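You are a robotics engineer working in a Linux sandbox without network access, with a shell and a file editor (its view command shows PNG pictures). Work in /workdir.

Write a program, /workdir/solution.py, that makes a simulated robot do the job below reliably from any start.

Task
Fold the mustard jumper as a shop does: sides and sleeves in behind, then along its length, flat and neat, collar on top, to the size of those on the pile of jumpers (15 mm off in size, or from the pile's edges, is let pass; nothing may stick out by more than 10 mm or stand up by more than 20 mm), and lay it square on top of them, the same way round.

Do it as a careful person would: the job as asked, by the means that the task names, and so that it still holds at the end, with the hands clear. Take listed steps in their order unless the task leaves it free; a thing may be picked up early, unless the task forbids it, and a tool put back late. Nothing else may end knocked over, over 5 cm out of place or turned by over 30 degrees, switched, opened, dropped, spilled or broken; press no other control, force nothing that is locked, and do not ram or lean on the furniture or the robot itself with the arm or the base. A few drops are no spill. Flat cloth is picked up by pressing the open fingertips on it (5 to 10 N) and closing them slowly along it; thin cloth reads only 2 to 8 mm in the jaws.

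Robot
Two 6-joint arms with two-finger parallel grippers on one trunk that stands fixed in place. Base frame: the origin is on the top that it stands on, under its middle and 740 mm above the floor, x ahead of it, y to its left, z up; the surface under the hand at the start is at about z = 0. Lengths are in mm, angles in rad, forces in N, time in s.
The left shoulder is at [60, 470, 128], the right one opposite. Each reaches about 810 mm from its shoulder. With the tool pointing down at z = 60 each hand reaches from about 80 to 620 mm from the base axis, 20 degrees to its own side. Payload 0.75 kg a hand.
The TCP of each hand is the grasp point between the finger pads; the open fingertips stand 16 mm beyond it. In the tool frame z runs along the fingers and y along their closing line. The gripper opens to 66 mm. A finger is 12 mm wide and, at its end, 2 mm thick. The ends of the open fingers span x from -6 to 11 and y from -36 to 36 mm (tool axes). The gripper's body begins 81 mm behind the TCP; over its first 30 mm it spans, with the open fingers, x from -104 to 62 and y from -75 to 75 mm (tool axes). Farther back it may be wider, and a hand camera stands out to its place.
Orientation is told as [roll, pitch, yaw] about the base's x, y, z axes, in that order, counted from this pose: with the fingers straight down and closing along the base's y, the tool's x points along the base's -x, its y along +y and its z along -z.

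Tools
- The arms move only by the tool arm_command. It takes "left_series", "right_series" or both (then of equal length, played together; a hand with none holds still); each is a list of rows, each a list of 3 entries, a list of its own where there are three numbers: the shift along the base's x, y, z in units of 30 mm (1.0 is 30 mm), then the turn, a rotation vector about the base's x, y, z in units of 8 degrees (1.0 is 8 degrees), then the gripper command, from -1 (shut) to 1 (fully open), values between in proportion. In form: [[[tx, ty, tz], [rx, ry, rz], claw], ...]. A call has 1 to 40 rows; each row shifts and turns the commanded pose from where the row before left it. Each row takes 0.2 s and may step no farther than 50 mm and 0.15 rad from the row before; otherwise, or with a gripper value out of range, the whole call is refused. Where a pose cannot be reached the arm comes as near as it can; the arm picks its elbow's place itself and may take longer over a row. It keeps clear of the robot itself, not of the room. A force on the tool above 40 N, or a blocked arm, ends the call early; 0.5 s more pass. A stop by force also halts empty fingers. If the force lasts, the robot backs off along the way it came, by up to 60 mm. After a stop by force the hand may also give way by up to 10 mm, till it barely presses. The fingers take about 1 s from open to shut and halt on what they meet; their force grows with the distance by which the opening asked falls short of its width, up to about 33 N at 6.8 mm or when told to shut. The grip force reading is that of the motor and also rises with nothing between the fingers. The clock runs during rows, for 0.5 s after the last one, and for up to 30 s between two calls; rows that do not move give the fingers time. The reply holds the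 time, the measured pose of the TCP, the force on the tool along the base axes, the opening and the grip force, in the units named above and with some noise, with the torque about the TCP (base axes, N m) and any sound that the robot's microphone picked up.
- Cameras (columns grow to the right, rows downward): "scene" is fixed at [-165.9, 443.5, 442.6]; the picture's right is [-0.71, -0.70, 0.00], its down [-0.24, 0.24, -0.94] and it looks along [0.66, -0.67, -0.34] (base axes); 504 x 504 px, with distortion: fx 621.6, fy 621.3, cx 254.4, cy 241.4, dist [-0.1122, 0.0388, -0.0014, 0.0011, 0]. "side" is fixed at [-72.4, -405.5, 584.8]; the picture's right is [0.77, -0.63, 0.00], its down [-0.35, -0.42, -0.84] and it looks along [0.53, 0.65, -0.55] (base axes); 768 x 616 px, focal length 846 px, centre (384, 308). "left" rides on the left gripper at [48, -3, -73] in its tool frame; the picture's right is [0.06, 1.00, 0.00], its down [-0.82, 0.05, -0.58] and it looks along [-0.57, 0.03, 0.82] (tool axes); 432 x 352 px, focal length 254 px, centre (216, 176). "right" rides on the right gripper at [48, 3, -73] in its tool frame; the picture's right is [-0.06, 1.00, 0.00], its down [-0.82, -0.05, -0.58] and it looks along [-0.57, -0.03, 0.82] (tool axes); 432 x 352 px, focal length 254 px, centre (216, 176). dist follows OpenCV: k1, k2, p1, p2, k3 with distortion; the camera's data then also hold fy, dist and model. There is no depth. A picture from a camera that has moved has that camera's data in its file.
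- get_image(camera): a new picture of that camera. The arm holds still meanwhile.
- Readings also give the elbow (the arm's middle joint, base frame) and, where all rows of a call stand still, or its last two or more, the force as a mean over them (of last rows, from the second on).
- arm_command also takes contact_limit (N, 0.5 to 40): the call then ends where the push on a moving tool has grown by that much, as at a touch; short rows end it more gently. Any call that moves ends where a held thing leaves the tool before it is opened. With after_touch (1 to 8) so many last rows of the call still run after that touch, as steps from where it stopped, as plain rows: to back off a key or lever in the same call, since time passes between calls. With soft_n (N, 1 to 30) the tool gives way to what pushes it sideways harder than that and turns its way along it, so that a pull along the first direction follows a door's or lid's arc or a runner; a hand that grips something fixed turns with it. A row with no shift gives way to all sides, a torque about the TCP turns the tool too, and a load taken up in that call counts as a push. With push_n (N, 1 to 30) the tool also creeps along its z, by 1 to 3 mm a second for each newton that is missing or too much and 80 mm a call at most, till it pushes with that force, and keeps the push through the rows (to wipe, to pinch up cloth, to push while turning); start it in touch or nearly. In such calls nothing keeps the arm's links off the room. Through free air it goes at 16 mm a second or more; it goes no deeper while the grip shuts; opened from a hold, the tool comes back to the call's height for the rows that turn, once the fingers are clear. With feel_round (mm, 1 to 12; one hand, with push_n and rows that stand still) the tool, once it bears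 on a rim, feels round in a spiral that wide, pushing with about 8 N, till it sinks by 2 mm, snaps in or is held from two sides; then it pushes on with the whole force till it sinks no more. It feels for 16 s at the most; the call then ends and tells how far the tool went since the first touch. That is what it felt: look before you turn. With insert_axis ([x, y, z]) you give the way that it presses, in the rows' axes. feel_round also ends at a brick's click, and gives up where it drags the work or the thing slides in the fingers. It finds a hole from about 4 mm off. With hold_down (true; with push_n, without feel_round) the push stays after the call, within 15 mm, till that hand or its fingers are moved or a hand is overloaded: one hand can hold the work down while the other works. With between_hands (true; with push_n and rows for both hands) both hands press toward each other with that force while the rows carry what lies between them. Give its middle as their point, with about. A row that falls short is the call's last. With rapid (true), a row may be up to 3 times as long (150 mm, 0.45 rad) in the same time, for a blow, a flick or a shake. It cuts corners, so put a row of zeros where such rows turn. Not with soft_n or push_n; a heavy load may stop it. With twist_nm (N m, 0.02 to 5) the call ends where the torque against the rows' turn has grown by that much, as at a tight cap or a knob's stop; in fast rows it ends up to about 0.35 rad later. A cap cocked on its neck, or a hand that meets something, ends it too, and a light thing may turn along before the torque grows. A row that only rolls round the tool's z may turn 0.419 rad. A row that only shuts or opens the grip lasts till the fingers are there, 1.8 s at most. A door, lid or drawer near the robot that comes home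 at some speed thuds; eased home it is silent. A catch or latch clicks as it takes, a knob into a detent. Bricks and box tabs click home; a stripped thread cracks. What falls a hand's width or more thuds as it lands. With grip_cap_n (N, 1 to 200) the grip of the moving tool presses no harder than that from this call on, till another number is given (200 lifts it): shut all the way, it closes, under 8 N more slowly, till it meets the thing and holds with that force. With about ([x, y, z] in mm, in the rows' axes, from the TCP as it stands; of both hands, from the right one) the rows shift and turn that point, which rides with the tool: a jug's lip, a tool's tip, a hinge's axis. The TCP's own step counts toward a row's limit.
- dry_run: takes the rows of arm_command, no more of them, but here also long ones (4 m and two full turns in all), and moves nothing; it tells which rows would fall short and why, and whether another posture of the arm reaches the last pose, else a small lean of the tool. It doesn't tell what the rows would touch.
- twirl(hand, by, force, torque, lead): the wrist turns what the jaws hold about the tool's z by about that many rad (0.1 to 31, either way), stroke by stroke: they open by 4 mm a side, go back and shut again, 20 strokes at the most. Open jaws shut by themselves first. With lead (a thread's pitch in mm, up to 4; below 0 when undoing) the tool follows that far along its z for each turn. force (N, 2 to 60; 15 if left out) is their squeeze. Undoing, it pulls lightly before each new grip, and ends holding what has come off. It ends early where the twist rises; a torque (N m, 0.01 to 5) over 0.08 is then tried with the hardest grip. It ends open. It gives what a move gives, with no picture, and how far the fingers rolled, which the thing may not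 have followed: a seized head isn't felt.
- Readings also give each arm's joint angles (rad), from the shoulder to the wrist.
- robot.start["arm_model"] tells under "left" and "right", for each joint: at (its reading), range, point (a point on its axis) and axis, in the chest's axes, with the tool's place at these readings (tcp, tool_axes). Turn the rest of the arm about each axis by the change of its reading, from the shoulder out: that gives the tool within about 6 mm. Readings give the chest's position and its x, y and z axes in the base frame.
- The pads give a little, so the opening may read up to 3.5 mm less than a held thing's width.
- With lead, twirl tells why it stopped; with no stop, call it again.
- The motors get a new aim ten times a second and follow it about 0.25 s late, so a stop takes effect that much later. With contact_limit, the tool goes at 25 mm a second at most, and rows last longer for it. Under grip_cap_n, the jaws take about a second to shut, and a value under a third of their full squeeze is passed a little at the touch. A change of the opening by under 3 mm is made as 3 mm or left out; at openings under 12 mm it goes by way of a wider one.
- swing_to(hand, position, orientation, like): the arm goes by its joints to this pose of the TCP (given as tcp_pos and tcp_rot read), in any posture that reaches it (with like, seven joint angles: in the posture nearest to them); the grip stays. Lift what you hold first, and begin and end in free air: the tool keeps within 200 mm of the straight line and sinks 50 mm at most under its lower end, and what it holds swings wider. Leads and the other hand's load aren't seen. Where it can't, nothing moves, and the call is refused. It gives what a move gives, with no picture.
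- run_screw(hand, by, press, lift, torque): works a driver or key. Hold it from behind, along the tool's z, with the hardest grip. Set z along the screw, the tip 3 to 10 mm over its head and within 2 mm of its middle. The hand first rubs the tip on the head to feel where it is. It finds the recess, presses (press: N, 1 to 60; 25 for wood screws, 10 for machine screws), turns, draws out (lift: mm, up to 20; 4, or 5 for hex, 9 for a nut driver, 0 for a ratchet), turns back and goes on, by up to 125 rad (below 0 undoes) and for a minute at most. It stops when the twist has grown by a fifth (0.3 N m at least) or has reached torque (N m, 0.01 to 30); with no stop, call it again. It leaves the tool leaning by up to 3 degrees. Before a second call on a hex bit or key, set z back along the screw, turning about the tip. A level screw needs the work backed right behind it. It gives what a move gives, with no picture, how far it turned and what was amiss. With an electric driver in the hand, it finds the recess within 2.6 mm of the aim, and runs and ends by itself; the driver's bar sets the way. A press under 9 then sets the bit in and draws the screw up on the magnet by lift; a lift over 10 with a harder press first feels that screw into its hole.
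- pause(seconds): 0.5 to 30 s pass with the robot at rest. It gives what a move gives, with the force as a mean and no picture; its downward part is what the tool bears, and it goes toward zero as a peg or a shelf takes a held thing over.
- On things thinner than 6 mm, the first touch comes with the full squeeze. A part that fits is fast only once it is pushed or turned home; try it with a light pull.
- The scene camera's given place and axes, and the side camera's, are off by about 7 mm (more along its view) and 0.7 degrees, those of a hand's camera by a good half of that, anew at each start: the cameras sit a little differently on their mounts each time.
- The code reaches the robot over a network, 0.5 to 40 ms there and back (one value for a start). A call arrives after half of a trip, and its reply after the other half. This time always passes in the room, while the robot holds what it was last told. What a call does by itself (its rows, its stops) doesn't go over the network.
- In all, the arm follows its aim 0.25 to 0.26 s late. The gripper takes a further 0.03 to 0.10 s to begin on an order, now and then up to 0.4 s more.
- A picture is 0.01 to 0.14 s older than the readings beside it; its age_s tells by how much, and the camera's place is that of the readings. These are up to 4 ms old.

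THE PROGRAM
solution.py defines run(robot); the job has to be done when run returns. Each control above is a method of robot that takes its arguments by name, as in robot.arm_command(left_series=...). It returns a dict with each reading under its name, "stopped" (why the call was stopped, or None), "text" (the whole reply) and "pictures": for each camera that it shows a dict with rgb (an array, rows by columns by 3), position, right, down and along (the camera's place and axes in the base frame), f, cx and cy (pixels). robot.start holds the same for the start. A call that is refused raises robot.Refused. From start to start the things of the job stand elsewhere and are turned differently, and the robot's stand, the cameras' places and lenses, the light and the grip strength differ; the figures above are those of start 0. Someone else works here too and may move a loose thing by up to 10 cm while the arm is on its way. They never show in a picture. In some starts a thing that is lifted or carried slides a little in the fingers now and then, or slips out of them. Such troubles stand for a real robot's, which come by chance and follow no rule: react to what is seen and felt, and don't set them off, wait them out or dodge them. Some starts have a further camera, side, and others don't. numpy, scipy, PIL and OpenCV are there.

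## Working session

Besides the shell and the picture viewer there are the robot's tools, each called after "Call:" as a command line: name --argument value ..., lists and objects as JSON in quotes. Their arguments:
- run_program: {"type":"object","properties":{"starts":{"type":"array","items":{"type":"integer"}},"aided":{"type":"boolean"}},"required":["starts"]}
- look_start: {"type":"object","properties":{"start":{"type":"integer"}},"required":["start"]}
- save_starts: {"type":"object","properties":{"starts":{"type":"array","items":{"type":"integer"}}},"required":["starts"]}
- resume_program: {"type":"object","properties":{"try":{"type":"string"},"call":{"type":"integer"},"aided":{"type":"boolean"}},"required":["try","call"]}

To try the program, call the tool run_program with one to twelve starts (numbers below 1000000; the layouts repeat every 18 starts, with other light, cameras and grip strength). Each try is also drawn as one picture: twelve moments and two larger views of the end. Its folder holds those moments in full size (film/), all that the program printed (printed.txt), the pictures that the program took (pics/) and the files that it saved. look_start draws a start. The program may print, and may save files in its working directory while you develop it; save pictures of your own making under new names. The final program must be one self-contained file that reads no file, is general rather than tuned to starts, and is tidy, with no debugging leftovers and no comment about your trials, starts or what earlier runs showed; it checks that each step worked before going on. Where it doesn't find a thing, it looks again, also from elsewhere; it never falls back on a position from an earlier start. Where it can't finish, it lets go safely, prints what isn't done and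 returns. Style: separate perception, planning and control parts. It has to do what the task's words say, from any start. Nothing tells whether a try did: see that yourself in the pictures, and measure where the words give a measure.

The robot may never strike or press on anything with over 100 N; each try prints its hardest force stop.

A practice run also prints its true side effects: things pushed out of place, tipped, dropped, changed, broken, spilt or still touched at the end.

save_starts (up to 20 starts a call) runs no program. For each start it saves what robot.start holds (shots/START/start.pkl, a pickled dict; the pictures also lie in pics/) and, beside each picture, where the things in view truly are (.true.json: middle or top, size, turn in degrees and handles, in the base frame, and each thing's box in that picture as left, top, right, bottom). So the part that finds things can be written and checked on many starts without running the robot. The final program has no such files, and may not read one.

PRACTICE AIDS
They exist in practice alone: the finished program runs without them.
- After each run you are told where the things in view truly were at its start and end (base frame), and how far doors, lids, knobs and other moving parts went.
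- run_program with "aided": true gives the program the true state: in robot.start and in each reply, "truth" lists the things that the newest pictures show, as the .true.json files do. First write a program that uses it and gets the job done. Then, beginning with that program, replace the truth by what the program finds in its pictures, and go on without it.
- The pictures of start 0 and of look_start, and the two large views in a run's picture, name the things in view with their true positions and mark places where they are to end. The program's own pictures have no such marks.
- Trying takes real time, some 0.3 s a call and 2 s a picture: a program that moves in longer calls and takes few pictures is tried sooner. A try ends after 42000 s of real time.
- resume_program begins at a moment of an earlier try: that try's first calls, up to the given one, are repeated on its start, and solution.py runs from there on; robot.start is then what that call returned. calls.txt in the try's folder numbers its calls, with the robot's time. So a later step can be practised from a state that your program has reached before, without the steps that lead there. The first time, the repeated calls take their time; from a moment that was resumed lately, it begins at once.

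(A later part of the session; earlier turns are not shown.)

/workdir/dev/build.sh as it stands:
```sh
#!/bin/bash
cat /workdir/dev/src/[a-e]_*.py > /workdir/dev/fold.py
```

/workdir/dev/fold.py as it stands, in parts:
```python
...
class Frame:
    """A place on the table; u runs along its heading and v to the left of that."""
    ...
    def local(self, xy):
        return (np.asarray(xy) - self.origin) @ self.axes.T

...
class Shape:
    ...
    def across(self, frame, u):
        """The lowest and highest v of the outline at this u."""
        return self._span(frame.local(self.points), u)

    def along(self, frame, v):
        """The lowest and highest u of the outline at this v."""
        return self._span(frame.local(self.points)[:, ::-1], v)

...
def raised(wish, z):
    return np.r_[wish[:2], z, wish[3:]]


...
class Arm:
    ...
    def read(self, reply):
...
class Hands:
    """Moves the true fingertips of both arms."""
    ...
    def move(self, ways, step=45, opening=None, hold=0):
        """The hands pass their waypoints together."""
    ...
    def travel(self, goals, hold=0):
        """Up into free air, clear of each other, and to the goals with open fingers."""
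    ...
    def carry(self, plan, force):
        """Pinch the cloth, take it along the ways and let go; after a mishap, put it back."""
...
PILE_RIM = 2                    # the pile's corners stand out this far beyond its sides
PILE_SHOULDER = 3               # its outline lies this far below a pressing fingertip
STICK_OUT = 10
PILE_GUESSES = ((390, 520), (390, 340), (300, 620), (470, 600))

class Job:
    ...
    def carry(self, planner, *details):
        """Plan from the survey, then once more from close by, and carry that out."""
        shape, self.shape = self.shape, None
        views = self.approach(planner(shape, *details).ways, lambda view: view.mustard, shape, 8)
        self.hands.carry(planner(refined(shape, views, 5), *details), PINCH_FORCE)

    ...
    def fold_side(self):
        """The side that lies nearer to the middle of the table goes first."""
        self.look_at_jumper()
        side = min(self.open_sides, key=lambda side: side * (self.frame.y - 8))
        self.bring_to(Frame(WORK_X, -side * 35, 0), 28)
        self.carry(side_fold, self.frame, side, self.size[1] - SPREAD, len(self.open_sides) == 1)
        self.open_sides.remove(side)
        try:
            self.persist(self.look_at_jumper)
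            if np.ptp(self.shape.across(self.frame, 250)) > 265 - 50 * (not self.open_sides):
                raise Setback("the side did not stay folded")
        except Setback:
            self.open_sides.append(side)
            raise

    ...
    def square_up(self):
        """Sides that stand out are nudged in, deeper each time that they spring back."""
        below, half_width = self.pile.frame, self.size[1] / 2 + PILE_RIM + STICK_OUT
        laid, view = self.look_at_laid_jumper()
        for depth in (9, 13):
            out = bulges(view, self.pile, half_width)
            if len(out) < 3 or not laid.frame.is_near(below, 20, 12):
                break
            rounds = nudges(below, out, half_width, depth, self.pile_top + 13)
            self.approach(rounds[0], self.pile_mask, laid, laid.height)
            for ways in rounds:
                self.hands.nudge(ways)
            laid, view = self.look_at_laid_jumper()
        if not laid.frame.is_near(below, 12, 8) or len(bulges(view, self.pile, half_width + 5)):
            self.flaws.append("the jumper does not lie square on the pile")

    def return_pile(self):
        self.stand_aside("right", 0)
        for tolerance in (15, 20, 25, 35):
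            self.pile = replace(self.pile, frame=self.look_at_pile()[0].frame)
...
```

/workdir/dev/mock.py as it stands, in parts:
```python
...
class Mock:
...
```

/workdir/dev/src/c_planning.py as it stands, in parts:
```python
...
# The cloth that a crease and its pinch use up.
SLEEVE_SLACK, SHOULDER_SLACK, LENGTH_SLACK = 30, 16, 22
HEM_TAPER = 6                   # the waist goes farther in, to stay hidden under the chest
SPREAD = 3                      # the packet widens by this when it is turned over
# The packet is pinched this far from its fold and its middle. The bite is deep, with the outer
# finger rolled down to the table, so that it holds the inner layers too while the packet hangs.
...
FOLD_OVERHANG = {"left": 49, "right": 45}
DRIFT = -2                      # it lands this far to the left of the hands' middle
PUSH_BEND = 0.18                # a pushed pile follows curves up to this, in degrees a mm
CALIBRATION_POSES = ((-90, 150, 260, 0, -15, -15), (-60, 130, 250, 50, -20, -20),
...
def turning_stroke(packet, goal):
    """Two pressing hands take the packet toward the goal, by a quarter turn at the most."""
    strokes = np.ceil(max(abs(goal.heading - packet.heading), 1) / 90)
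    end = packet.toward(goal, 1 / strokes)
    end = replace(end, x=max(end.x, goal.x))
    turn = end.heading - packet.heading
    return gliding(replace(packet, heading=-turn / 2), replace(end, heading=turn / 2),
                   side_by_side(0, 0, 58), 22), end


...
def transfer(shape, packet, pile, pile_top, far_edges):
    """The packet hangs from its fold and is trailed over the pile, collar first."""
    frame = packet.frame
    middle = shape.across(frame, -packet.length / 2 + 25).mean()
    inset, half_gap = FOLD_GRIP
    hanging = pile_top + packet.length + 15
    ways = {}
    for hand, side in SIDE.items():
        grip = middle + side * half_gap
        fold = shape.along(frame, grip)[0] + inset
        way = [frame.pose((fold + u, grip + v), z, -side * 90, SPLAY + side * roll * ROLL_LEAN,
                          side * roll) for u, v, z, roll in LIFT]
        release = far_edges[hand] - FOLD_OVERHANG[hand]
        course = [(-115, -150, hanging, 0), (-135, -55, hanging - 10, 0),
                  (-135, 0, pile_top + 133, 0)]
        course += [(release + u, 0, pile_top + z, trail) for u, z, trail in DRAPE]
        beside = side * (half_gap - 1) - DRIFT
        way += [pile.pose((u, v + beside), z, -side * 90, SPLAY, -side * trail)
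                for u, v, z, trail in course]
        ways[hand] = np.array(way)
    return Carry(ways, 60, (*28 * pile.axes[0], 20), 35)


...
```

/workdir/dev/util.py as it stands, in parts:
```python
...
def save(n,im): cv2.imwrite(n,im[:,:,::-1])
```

```bash
cd /workdir/dev; cat > hem.py <<'E'
import sys,glob,re,numpy as np,fold as F
np.set_printoptions(linewidth=220,suppress=True,precision=0)
rows=[]; num=lambda s:np.array(re.findall(r'-?\d+\.?\d*',s),float)
for r in sys.argv[1:]:
  for run in sorted(glob.glob(f'../runs/{r}_start*')):
   try:
    n=run.split('start')[-1]; T=open(run+'/log.txt').read(); P={p.split()[0]:p for p in T.split('== ')[1:]}
    size=num(re.findall(r'top \(.*?\) (\S+)',P['pile'])[-1])
    pre=T[:T.index('== turn')]; pre=pre[:pre.rindex('  press')]
    fl=re.findall(r'frame (\(.*?\)).*neck(\[.*?\]).*\n.*along(.*)',pre)[-1]; f=F.Frame(*num(fl[0])); neck0=f.local(num(fl[1])[:2])[0]; al=num(fl[2]).reshape(-1,2)
    h=np.array([num(x) for x in re.findall(r'\|[lr] (\[.*?g[\d.]+)',''.join(re.findall(r'(?:hold|level).*\n',P['length'])))])[-6:]
    pick=f.local(h[:2,:2])[:,0].mean(); put=f.local(h[4:,:2])[:,0].mean()
    o=[]
    for k in('length','lay'):
        l=re.findall(r'packet (.*?) h.*neck(\[.*?\]).*\n.*along(.*)',P[k])[-1]; pk=F.Frame(*num(l[0])[:3]); a=num(l[2]).reshape(-1,2); nk=pk.local(num(l[1])[:2])[0]
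        if k=='length': o.append(f.local(num(l[1])[:2])[0]-neck0)
        o+=[nk-a[1:4,0].mean(),a[[1,3],1].mean()-nk]
    rows.append([int(r),int(n),size[0],neck0,al[[0,2],0].min()-neck0,al[1,0]-neck0,al[[0,2],1].mean()-neck0,al[[0,2],1].mean()-pick,neck0-put,al[1,0]-put,pick-put,h[4:,2].mean(),*o])
   except Exception as e: print(run,repr(e))
R=np.array(rows); names='run start size neck0 tips-neck mid-neck hem-neck bite neck-put mid-put span z neckshift chest1 over1 chest2 over2'.split()
print(names); print(R); np.set_printoptions(precision=1); print(R.mean(0)); print(R.std(0))
for k in(-1,-2,-5,8): print(names[k],{n:float(round(np.corrcoef(R[:,k],R[:,i])[0,1],2)) for i,n in enumerate(names)})
np.save('/tmp/hem.npy',R)
E
python hem.py 035 038 053
```

```text
['run', 'start', 'size', 'neck0', 'tips-neck', 'mid-neck', 'hem-neck', 'bite', 'neck-put', 'mid-put', 'span', 'z', 'neckshift', 'chest1', 'over1', 'chest2', 'over2']
[[ 35. 122. 171.   5. -11.  -0. 361.   4.   2.   2. 359.  29. -20. 172.   6. 176.  -2.]
 [ 35. 146. 170.   4. -11.   2. 362.   5.   2.   4. 359.  29.   2. 163.  12. 167.   5.]
 [ 35. 147. 171.  16. -17.  -6. 350.   7.   3.  -4. 346.  30.  10. 148.  29. 168.   5.]
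 [ 35. 150. 171.   8. -15.  -3. 358.   7.   7.   4. 358.  30.  14. 145.  34. 155.  26.]
 [ 35. 151. 169.   4.  -1.  -0. 360.   6.   6.   5. 360.  29.  15. 143.  43. 147.  38.]
 [ 35. 152. 171.  11. -17.  -4. 354.   5.   4.   0. 353.  29. -10. 162.  12. 177.  -5.]
 [ 35. 153. 170.   7. -12.  -0. 360.   6.   7.   6. 361.  30.  15. 145.  43. 143.  46.]
 [ 35. 154. 169.  12. -12.  -5. 355.   6.   6.   1. 354.  30.  15. 137.  45. 146.  34.]
 [ 35. 155. 171.  13. -15.  -5. 354.   8.   6.   0. 352.  28.  12. 143.  38. 159.  23.]
 [ 35. 156. 170.   4. -10.   2. 363.   7.   1.   3. 356.  30.  12. 158.  21. 161.  19.]
 [ 35. 157. 167.   2.  -9.   5. 364.   6.   6.  11. 363.  28.  14. 150.  34. 150.  35.]
 [ 35. 161. 172.   9. -11.   1. 357.   6.  -3.  -2. 349.  29.   6. 154.  21. 156.  19.]
 [ 38. 122. 170.   7. -12.   1. 361.   7.  12.  13. 366.  28.  16. 139.  49. 143.  46.]
 [ 38. 146. 170.   6. -13.  -0. 359.   5.  14.  14. 368.  30.  15. 143.  45. 149.  37.]
 [ 38. 147. 171.  14. -18.  -6. 353.   5.  19.  14. 367.  28.  16. 131.  56. 150.  35.]
 [ 38. 150. 170.  13. -18.  -5. 352.   5.  18.  13. 366.  30.  12. 133.  54. 143.  42.]
 [ 38. 151. 169.   5. -10.   2. 361.   5.  13.  15. 369.  30.  15. 138.  48. 144.  42.]
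 [ 38. 152. 171.  17. -17.  -4. 355.   6.  16.  12. 364.  30.  10. 143.  40. 157.  28.]
 [ 38. 153. 171.   8. -11.   1. 358.   2.  12.  13. 367.  30.   6. 151.  30. 155.  22.]
 [ 38. 154. 170.  11. -14.  -4. 355.   6.  18.  14. 367.  30.  13. 136.  53. 141.  51.]
 [ 38. 155. 172.  18. -19.  -6. 351.   6.  16.  10. 361.  29.  10. 136.  48. 154.  32.]
 [ 38.  77. 170.  14. -13.  -5. 353.   6.  19.  14. 366.  28.  14. 137.  48. 154.  31.]
 [ 38.  95. 172.  12. -14.  -4. 355.   6.  16.  12. 365.  30.  15. 134.  53. 149.  39.]
 [ 38.  96. 171.  15. -16.  -5. 355.   8.  15.  10. 362.  29.  14. 135.  51. 147.  41.]
 [ 53. 162. 171.  10. -15.  -3. 354.   6.  11.   8. 359.  30.  14. 140.  44. 149.  37.]
 [ 53. 163. 171.  13. -20.  -8. 353.   6.  23.  15. 370.  30.   1. 142.  38. 161.  18.]
 [ 53. 164. 169.   6. -12.  -1. 361.   6.  19.  18. 373.  30.  12. 142.  41. 154.  27.]
 [ 53. 165. 170.  15. -19.  -6. 352.   7.  17.  11. 361.  30.  13. 137.  48. 154.  29.]
 [ 53. 166. 170.  10.  -9.   0. 355.   5.   9.  10. 359.  30.   8. 148.  30. 156.  25.]
 [ 53. 167. 168.  11. -13.  -1. 357.   7.  18.  17. 368.  29.  13. 133.  55. 143.  51.]
 [ 53. 168. 170.  14. -20.  -5. 347.   2.  22.  17. 368.  30.  15. 132.  54. 147.  41.]
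 [ 53. 169. 170.   7. -12.  -1. 361.   8.  13.  12. 366.  30.  12. 138.  52. 140.  51.]
 [ 53. 170. 169.  13. -16.  -3. 353.   7.  17.  14. 363.  30.  13. 137.  45. 157.  29.]
 [ 53. 171. 172.   9.  -5.   1. 358.   7.   7.   8. 358.  30.  13. 135.  48. 139.  39.]
 [ 53. 172. 172.   8. -13.  -1. 358.   7.  12.  10. 363.  29.  14. 139.  48. 143.  46.]
 [ 53. 173. 171.  10. -16.  -3. 356.   7.  17.  14. 367.  30.  15. 134.  52. 150.  34.]]
[ 42.  150.3 170.3  10.1 -13.6  -2.3 356.4   6.1  11.6   9.4 361.9  29.4  10.7 142.6  40.8 152.3  31. ]
[ 7.9 21.7  1.1  4.   4.   3.   3.9  1.4  6.6  5.7  6.1  0.5  7.2  9.4 12.9  9.2 13.9]
over2 {'run': 0.3, 'start': 0.06, 'size': -0.24, 'neck0': 0.01, 'tips-neck': 0.1, 'mid-neck': 0.05, 'hem-neck': 0.04, 'bite': 0.17, 'neck-put': 0.5, 'mid-put': 0.61, 'span': 0.53, 'z': 0.11, 'neckshift': 0.77, 'chest1': -0.8, 'over1': 0.88, 'chest2': -0.97, 'over2': 1.0}
chest2 {'run': -0.29, 'start': -0.12, 'size': 0.2, 'neck0': 0.05, 'tips-neck': -0.21, 'mid-neck': -0.12, 'hem-neck': -0.08, 'bite': -0.14, 'neck-put': -0.4, 'mid-put': -0.52, 'span': -0.45, 'z': -0.15, 'neckshift': -0.78, 'chest1': 0.78, 'over1': -0.83, 'chest2': 1.0, 'over2': -0.97}
neckshift {'run': 0.17, 'start': 0.07, 'size': -0.23, 'neck0': 0.11, 'tips-neck': 0.04, 'mid-neck': -0.04, 'hem-neck': -0.07, 'bite': 0.28, 'neck-put': 0.35, 'mid-put': 0.39, 'span': 0.27, 'z': 0.11, 'neckshift': 1.0, 'chest1': -0.79, 'over1': 0.78, 'chest2': -0.78, 'over2': 0.77}
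neck-put {'run': 0.52, 'start': -0.05, 'size': -0.08, 'neck0': 0.48, 'tips-neck': -0.53, 'mid-neck': -0.52, 'hem-neck': -0.46, 'bite': -0.09, 'neck-put': 1.0, 'mid-put': 0.89, 'span': 0.82, 'z': 0.18, 'neckshift': 0.35, 'chest1': -0.73, 'over1': 0.74, 'chest2': -0.4, 'over2': 0.5}
```

```bash
cd /workdir/runs/054_start177/pics; python -c "
import cv2,numpy as np
ims=[cv2.resize(cv2.imread(f+'.png'),None,fx=1.15,fy=1.15,interpolation=cv2.INTER_CUBIC) for f in '183_left 202_left 222_left 242_left 271_left 332_left 350_left 366_left'.split()]
cv2.imwrite('/tmp/s.png',np.vstack([np.hstack(ims[:4]),np.hstack(ims[4:])]))"
```

```text
(no output)
```

View /tmp/s.png

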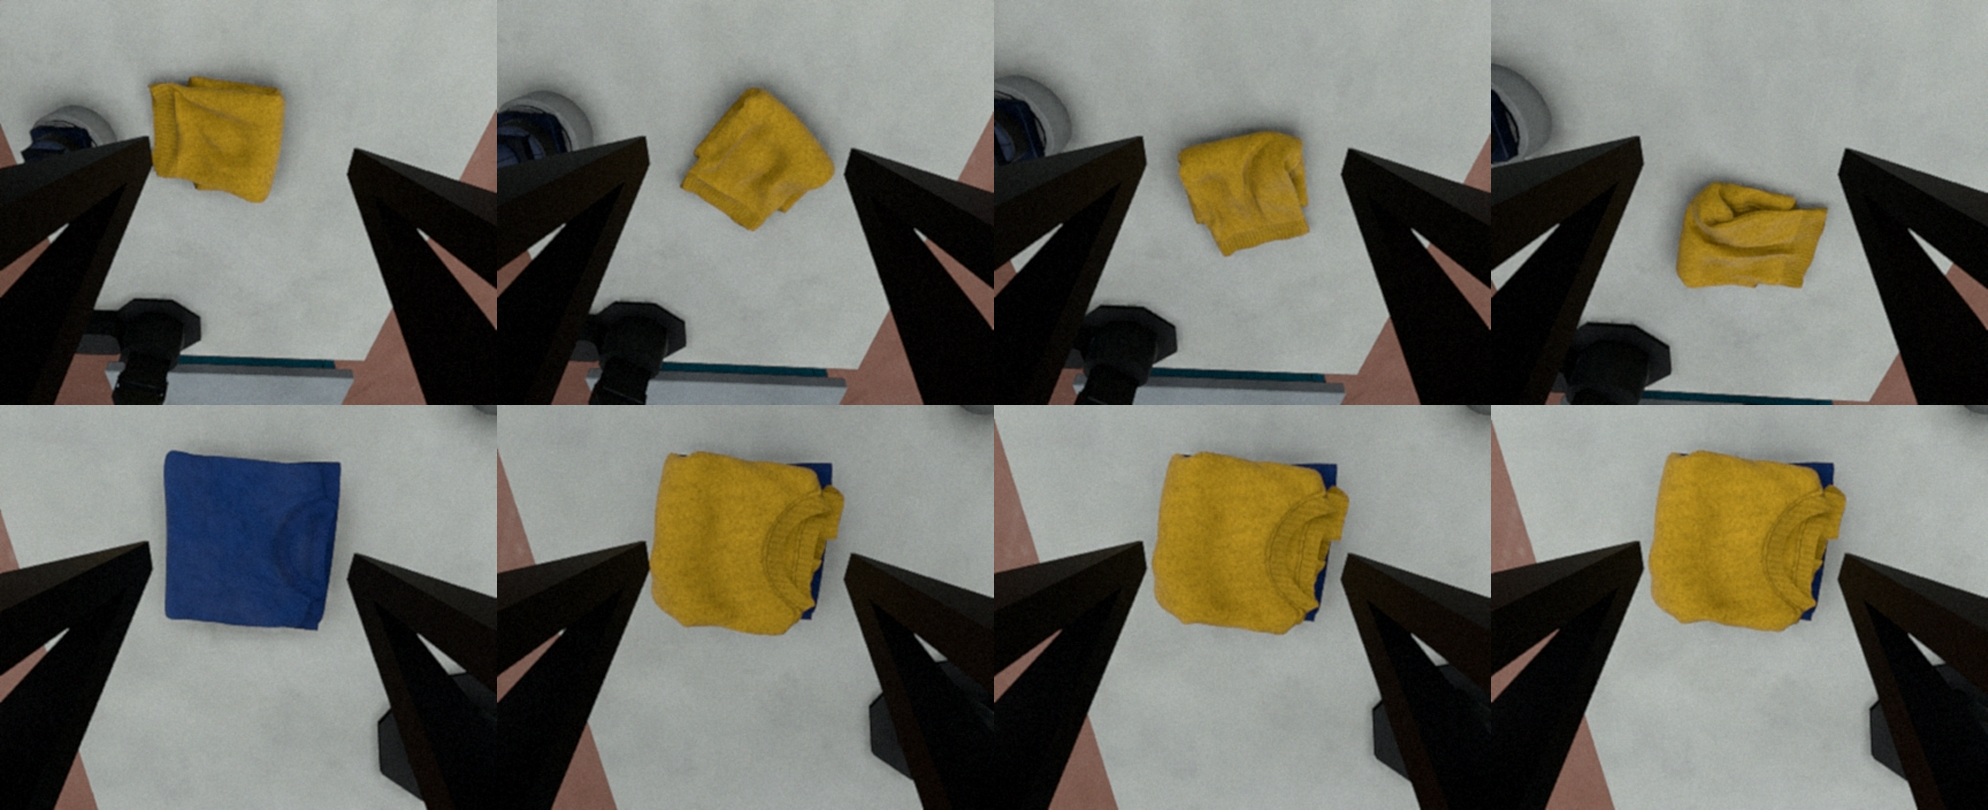

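View /workdir/runs/054_start180/film.png

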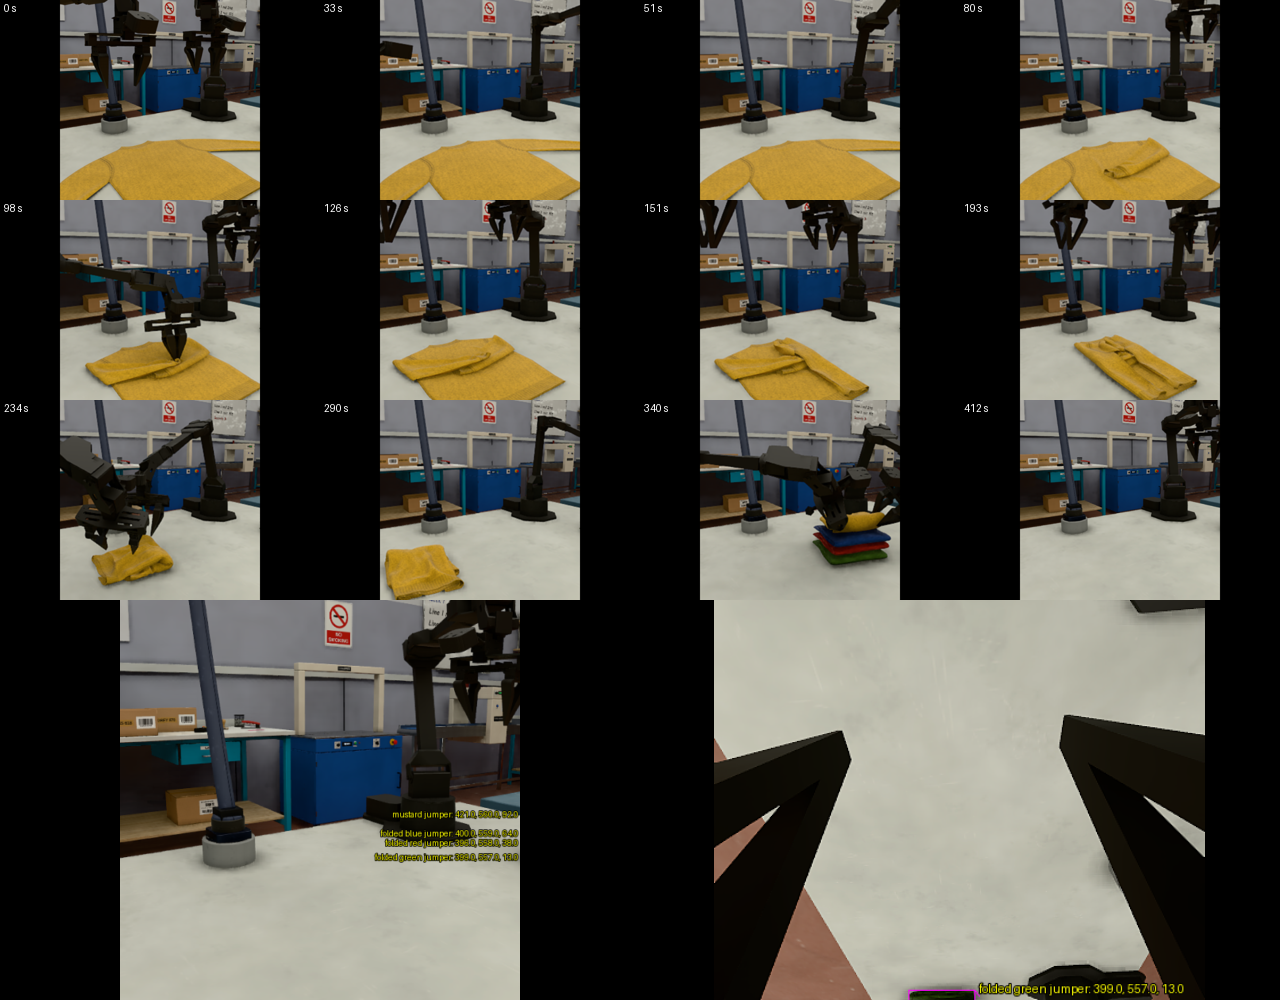

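```bash
cd /workdir/dev; cat > turns.py <<'E'
import sys,glob,re,numpy as np,fold as F
num=lambda s:np.array(re.findall(r'-?\d+\.?\d*',s),float)
for r in sys.argv[1:]:
  for run in sorted(glob.glob(f'../runs/{r}_start*')):
    T=open(run+'/log.txt').read(); T=T[T.index('== length'):T.index('== fetch')]; o=[]
    for l in re.findall(r'packet (.*?) h.*neck(\[.*?\]).*top(\d+).*\n.*across(.*)along(.*)',T):
        p=num(l[0]); pk=F.Frame(*p[:3]); a=num(l[4]).reshape(-1,2); nk=pk.local(num(l[1])[:2]); w=np.ptp(num(l[3]).reshape(-1,2),axis=1)
        o.append(f'{p[2]:5.0f} over{a[[1,3],1].mean()-nk[0]:3.0f} v{nk[1]:3.0f} t{l[2]} w{w[0]:.0f}/{w[1]:.0f}')
    print(r,run.split('start')[-1].rjust(3),len(o)-1,' |'.join(o))
E
python turns.py 035 038 053 | sort -k3,3 -s
```

```text
035 122 2  -179 over  6 v 11 t44 w164/169 |  -92 over -3 v  8 t42 w162/168 |   -7 over -2 v  6 t38 w165/165
035 151 2  -173 over 43 v-23 t54 w185/186 |  -90 over 34 v-22 t50 w175/183 |   -9 over 37 v-23 t49 w178/181
035 156 2  -179 over 21 v  3 t49 w177/175 |  -93 over 15 v  1 t45 w173/175 |   -7 over 19 v -3 t45 w176/179
035 161 2  -176 over 21 v  1 t56 w169/178 |  -89 over  7 v -5 t53 w166/174 |   -5 over 18 v-16 t46 w169/174
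038 146 2  -177 over 45 v  2 t52 w170/174 |  -90 over 38 v  9 t49 w164/175 |   -5 over 36 v  3 t47 w167/171
038 150 2  -179 over 54 v  4 t57 w179/172 |  -85 over 35 v  4 t55 w171/175 |   -0 over 42 v-16 t53 w177/165
038 152 2  -183 over 40 v  3 t54 w172/172 |  -90 over 31 v  9 t51 w163/171 |   -6 over 28 v  1 t47 w169/170
038 153 2  -179 over 30 v  8 t54 w165/174 |  -92 over 17 v  7 t52 w159/167 |   -4 over 22 v  1 t49 w162/166
038 154 2  -175 over 53 v -5 t50 w174/172 |  -90 over 45 v  4 t48 w171/173 |   -4 over 51 v -7 t46 w172/169
038  96 2  -177 over 51 v -1 t62 w178/174 |  -91 over 32 v -2 t54 w176/182 |   -5 over 41 v-21 t55 w178/166
053 162 2  -178 over 44 v  2 t53 w169/171 |  -93 over 37 v 11 t51 w162/172 |   -2 over 36 v -0 t47 w168/162
053 163 2  -172 over 38 v  9 t53 w164/172 |  -88 over 24 v 13 t52 w163/168 |   -5 over 18 v -0 t49 w166/173
053 164 2  -178 over 41 v -5 t55 w155/164 |  -93 over 32 v  3 t52 w153/158 |   -6 over 26 v -2 t48 w156/156
053 173 2  -175 over 52 v -5 t56 w162/168 |  -88 over 42 v  7 t52 w158/162 |   -6 over 33 v -4 t50 w162/151
035 146 3  -187 over 12 v -3 t47 w167/177 | -129 over  9 v  3 t45 w163/176 |  -67 over  8 v  2 t41 w165/177 |   -6 over  6 v -0 t38 w165/178
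035 147 3  -177 over 29 v -5 t53 w169/176 |  -94 over 14 v  7 t48 w162/173 |  -49 over  8 v  1 t49 w171/167 |   -9 over  4 v -5 t47 w167/160
035 150 3  -180 over 34 v  6 t60 w171/181 |  -93 over 18 v  8 t53 w166/174 |  -47 over 20 v -4 t53 w170/171 |   -6 over 25 v-11 t52 w173/171
035 152 3  -180 over 12 v  3 t43 w177/182 |  -94 over  2 v 12 t41 w173/180 |  -50 over -4 v  7 t37 w171/180 |   -8 over -5 v  3 t38 w173/184
035 153 3  -181 over 43 v  9 t54 w175/174 |  -93 over 37 v 11 t52 w168/171 |  -50 over 41 v  5 t47 w176/166 |   -9 over 46 v  5 t48 w177/163
035 154 3  -184 over 45 v 17 t57 w173/175 | -126 over 36 v 24 t52 w167/173 |  -67 over 33 v 17 t55 w167/166 |   -8 over 34 v 10 t53 w172/169
035 155 3  -179 over 38 v-11 t52 w178/175 |  -96 over 27 v -0 t45 w172/176 |  -49 over 21 v -7 t45 w177/170 |   -6 over 23 v-14 t43 w177/165
035 157 3  -180 over 34 v  0 t55 w170/179 |  -94 over 31 v -0 t52 w166/174 |  -51 over 34 v -1 t45 w170/174 |   -8 over 34 v -0 t47 w172/170
038 122 3  -174 over 49 v -5 t57 w169/172 |  -98 over 46 v  1 t52 w161/173 |  -52 over 46 v -4 t53 w166/171 |   -9 over 48 v -6 t51 w169/166
038 147 3  -179 over 56 v -8 t57 w171/173 |  -94 over 44 v  6 t55 w164/175 |  -48 over 39 v -0 t47 w176/167 |   -9 over 35 v -8 t49 w172/162
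038 151 3  -182 over 48 v  5 t58 w173/175 |  -97 over 43 v  6 t54 w168/169 |  -54 over 43 v  2 t50 w170/168 |   -9 over 42 v -3 t49 w171/166
038 155 3  -180 over 48 v  9 t52 w177/171 |  -94 over 36 v 21 t51 w168/174 |  -47 over 29 v 15 t49 w172/166 |   -5 over 32 v  8 t47 w177/159
038  77 3  -174 over 48 v-10 t55 w182/177 |  -94 over 37 v -4 t51 w176/173 |  -53 over 34 v -9 t50 w178/176 |   -6 over 30 v-15 t49 w178/171
038  95 3  -178 over 53 v -7 t57 w167/173 |  -94 over 44 v -3 t53 w162/168 |  -54 over 39 v -7 t51 w163/169 |   -8 over 39 v -8 t50 w164/165
053 165 3  -180 over 48 v -6 t53 w160/162 |  -96 over 39 v  9 t47 w159/167 |  -50 over 30 v  3 t48 w161/159 |   -9 over 28 v -2 t46 w164/156
053 166 3  -180 over 30 v -4 t53 w166/163 |  -94 over 22 v -3 t49 w161/165 |  -51 over 22 v -6 t50 w165/161 |   -8 over 25 v -5 t49 w167/155
053 167 3  -180 over 55 v -7 t54 w165/169 |  -97 over 54 v  2 t51 w166/165 |  -53 over 53 v -1 t52 w166/166 |  -10 over 51 v -4 t49 w171/163
053 168 3  -179 over 54 v  5 t62 w165/168 |  -94 over 33 v  7 t56 w163/162 |  -51 over 32 v -2 t57 w166/159 |   -7 over 39 v -8 t56 w168/160
053 169 3  -179 over 52 v  1 t56 w163/162 |  -96 over 46 v  3 t56 w157/163 |  -49 over 49 v -5 t46 w163/158 |   -9 over 51 v -5 t45 w163/151
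053 170 3  -183 over 45 v  9 t56 w166/166 |  -97 over 32 v 16 t52 w156/168 |  -51 over 28 v 10 t44 w159/165 |   -7 over 28 v  3 t44 w160/167
053 171 3  -184 over 48 v 19 t60 w165/163 | -130 over 41 v 26 t58 w163/165 |  -74 over 39 v 20 t59 w163/162 |   -7 over 39 v 11 t57 w162/160
053 172 3  -178 over 48 v  0 t52 w170/171 |  -94 over 41 v  0 t52 w165/169 |  -49 over 43 v -7 t43 w165/171 |   -6 over 47 v-10 t47 w168/170
```

```bash
cd /workdir/dev; python - <<'E'
def sub(p,*pairs):
    s=open(p).read()
    for a,b in pairs:
        assert s.count(a)==1,(a,s.count(a)); s=s.replace(a,b)
    open(p,'w').write(s)
sub('src/c_planning.py',
 ("LENGTH_SLACK = 30, 16, 22","LENGTH_SLACK = 30, 16, 27"),
 ("SPREAD = 3                      # the packet widens by this when it is turned over\n","NARROWING = 2                   # the packet loses this much width as it is handled\nLONGEST_STROKE = 96             # two pressing hands can turn it this far at a time\n"),
 ("DRIFT = -2                      # it lands this far to the left of the hands' middle\n",""),
 ("""        beside = side * (half_gap - 1) - DRIFT
""","""        beside = side * (half_gap - 1)
"""),
 ('''"""Two pressing hands take the packet toward the goal, by a quarter turn at the most."""
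    strokes = np.ceil(max(abs(goal.heading - packet.heading), 1) / 90)''','''"""The next stroke by which two pressing hands take the packet toward the goal."""
    strokes = np.ceil(max(abs(goal.heading - packet.heading), 1) / LONGEST_STROKE)'''))
sub('src/e_job.py',
 ("        self.carry(side_fold, self.frame, side, self.size[1] - SPREAD, len(self.open_sides) == 1)","        self.carry(side_fold, self.frame, side, self.size[1] + NARROWING, len(self.open_sides) == 1)"),
 ("STICK_OUT = 10\n","STICK_OUT, SIZE_TOLERANCE = 10, 15\n"),
 ("""            self.flaws.append("the jumper does not lie square on the pile")
""","""            self.flaws.append("the jumper does not lie square on the pile")
        excess = np.subtract((laid.length, laid.width), self.size) - 2 * PILE_RIM
        if np.abs(excess).max() > SIZE_TOLERANCE:
            self.flaws.append("the jumper is not folded to the size of the pile")
"""))
E
./build.sh; awk 'length>100' fold.py; diff fold_054.txt fold.py; OMP_NUM_THREADS=1 python mock.py 3 9 | tail -20
cat > /tmp/cl.py <<'E'
import sys,pickle,numpy as np
sys.path.insert(0,'/workdir/dev')
import fold as F,mock,wrap
wrap.S['step']='turn'
for a,b in ((F.Frame(205,20,-183),None),(F.Frame(205,20,-193),None),(F.Frame(280,-60,-93),None),(F.Frame(280,-60,-99),None)):
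    m=mock.Mock(3); H=F.Hands(m); w,e=F.turning_stroke(a,F.PARKING)
    H.travel({h:F.raised(x[0],97) for h,x in w.items()}); H.move({h:x for h,x in w.items()},step=18); print(a,e,m.worst)
E
OMP_NUM_THREADS=1 python /tmp/cl.py
```

```text
610c610
< SLEEVE_SLACK, SHOULDER_SLACK, LENGTH_SLACK = 30, 16, 22
---
> SLEEVE_SLACK, SHOULDER_SLACK, LENGTH_SLACK = 30, 16, 27
612c612,613
< SPREAD = 3                      # the packet widens by this when it is turned over
---
> NARROWING = 2                   # the packet loses this much width as it is handled
> LONGEST_STROKE = 96             # two pressing hands can turn it this far at a time
619d619
< DRIFT = -2                      # it lands this far to the left of the hands' middle
782,783c782,783
<     """Two pressing hands take the packet toward the goal, by a quarter turn at the most."""
<     strokes = np.ceil(max(abs(goal.heading - packet.heading), 1) / 90)
---
>     """The next stroke by which two pressing hands take the packet toward the goal."""
>     strokes = np.ceil(max(abs(goal.heading - packet.heading), 1) / LONGEST_STROKE)
848c848
<         beside = side * (half_gap - 1) - DRIFT
---
>         beside = side * (half_gap - 1)
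1166c1166
< STICK_OUT = 10
---
> STICK_OUT, SIZE_TOLERANCE = 10, 15
1377c1377
<         self.carry(side_fold, self.frame, side, self.size[1] - SPREAD, len(self.open_sides) == 1)
---
>         self.carry(side_fold, self.frame, side, self.size[1] + NARROWING, len(self.open_sides) == 1)
1451a1452,1454
>         excess = np.subtract((laid.length, laid.width), self.size) - 2 * PILE_RIM
>         if np.abs(excess).max() > SIZE_TOLERANCE:
>             self.flaws.append("the jumper is not folded to the size of the pile")
3 [184.0, 0.0] (469,526,-1.0) -> (497,525,-4.4) END ['the jumper does not lie square on the pile', 'the jumper is not folded to the size of the pile'] t 326 real 27 calls 271 drags 5 reseen 0
     length pole 16 right [117. -36.  55.]
     turn pole 9 right [154. -17.  18.]
     lay clash 2 [392. 199. 126.] [352. 101. 127.]
     lay pole 1 right [166.  64. 294.]
     return pile 11 left [359. 254.  14.]
9 [134.0, 0.0] (299,556,7.0) -> (328,561,7.8) END ['the jumper does not lie square on the pile', 'the jumper is not folded to the size of the pile'] t 322 real 27 calls 277 drags 5 reseen 0
     length pole 14 right [118. -39. 110.]
     turn pole 9 right [153. -20.  52.]
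     lay clash 2 [224. 228. 194.] [204. 122. 195.]
     return pile 11 left [276. 161.  14.]
Frame(x=205, y=20, heading=-183) Frame(x=290, y=np.float64(-67.5), heading=np.float64(-93.0)) {('turn', 'pole'): (6, 'right', array([160., -25.,  37.]))}
Frame(x=205, y=20, heading=-193) Frame(x=290, y=np.float64(-67.5), heading=np.float64(-98.0)) {('turn', 'pole'): (13, 'right', array([158., -23., 145.]))}
Frame(x=280, y=-60, heading=-93) Frame(x=np.float64(290.0), y=np.float64(-155.0), heading=np.float64(-3.0)) {}
Frame(x=280, y=-60, heading=-99) Frame(x=np.float64(290.0), y=np.float64(-155.0), heading=np.float64(-3.0)) {}
```

```bash
cd /workdir; cp dev/fold.py solution.py; cp dev/fold.py dev/fold_055.txt; python -c "import ast;ast.parse(open('solution.py').read())"; grep -n "NARROWING\|LONGEST_STROKE\|DRIFT\|SPREAD" solution.py
```

```text
612:NARROWING = 2                   # the packet loses this much width as it is handled
613:LONGEST_STROKE = 96             # two pressing hands can turn it this far at a time
783:    strokes = np.ceil(max(abs(goal.heading - packet.heading), 1) / LONGEST_STROKE)
1377:        self.carry(side_fold, self.frame, side, self.size[1] + NARROWING, len(self.open_sides) == 1)
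```

Call:
run_program --starts '[181,182,183,184,185,186,187,188,189,190,191,194]'

```text
start 181: the simulator could not run this start; take another

start 182: the simulator could not run this start; take another

start 183: the simulator could not run this start; take another

start 184: the simulator could not run this start; take another

start 185: the simulator could not run this start; take another

start 186: the simulator could not run this start; take another

start 187: the simulator could not run this start; take another

start 188: the simulator could not run this start; take another

start 189: the simulator could not run this start; take another

start 190: the simulator could not run this start; take another

start 191: the simulator could not run this start; take another

start 194: the simulator could not run this start; take another
```

```bash
df -h /workdir /tmp | cat; du -sh /workdir/runs; ls /workdir/runs | tail -14; ls -la /workdir/runs/055_start181 2>/dev/null; free -m; uptime
```

```text
Filesystem      Size  Used Avail Use% Mounted on
/dev/vda        252G   14G   68G  18% /
/dev/vda        252G   14G   68G  18% /
13G	/workdir/runs
054_start179
054_start180
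055_start181
055_start182
055_start183
055_start184
055_start185
055_start186
055_start187
055_start188
055_start189
055_start190
055_start191
055_start194
total 96
drwxr-xr-x   4 agent agent  4096 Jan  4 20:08 .
drwxr-xr-x 232 agent agent 12288 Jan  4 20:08 ..
drwxr-xr-x   2 agent agent  4096 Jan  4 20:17 .link
drwxr-xr-x   2 agent agent  4096 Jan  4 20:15 pics
-rw-r--r--   1 agent agent     0 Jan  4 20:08 printed.txt
-rw-r--r--   1 agent agent 69833 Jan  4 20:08 solution.py
               total        used        free      shared  buff/cache   available
Mem:            3984         360        3625          13         245        3624
Swap:              0           0           0
 20:18:39 up 23:15,  0 users,  load average: 0.15, 0.53, 0.53
```

```bash
cd /workdir/runs; for d in 055_*; do echo $d $(ls $d/pics | grep png | tail -1) $(stat -c %y $d/pics | cut -c12-19) $(wc -c < $d/printed.txt); done; ps aux --sort=-rss | head -5 | cut -c1-160
```

```text
055_start181 084_right.png 20:15:32 0
055_start182 083_right.png 20:14:38 0
055_start183 079_right.png 20:14:39 0
055_start184 079_right.png 20:16:49 0
055_start185 085_right.png 20:15:49 0
055_start186 079_right.png 20:15:04 0
055_start187 077_right.png 20:15:16 0
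055_start188 074_right.png 20:14:25 0
055_start189 086_right.png 20:15:00 0
055_start190 080_right.png 20:15:34 0
055_start191 078_right.png 20:14:29 0
055_start194 076_right.png 20:14:30 0
USER       PID %CPU %MEM    VSZ   RSS TTY      STAT START   TIME COMMAND
root         1  0.3  0.3  66092 13844 ?        S<Ll Jan03   5:18 /process_api --firecracker-init --addr 0.0.0.0:2024 --max-ws-buffer-size 32768 --block-local-co
agent     2532  0.0  0.1   5880  4836 ?        Ss   Jan03   0:00 bash /dev/fd/3
agent    11277  0.0  0.1   7112  4200 ?        R    20:18   0:00 ps aux --sort=-rss
```

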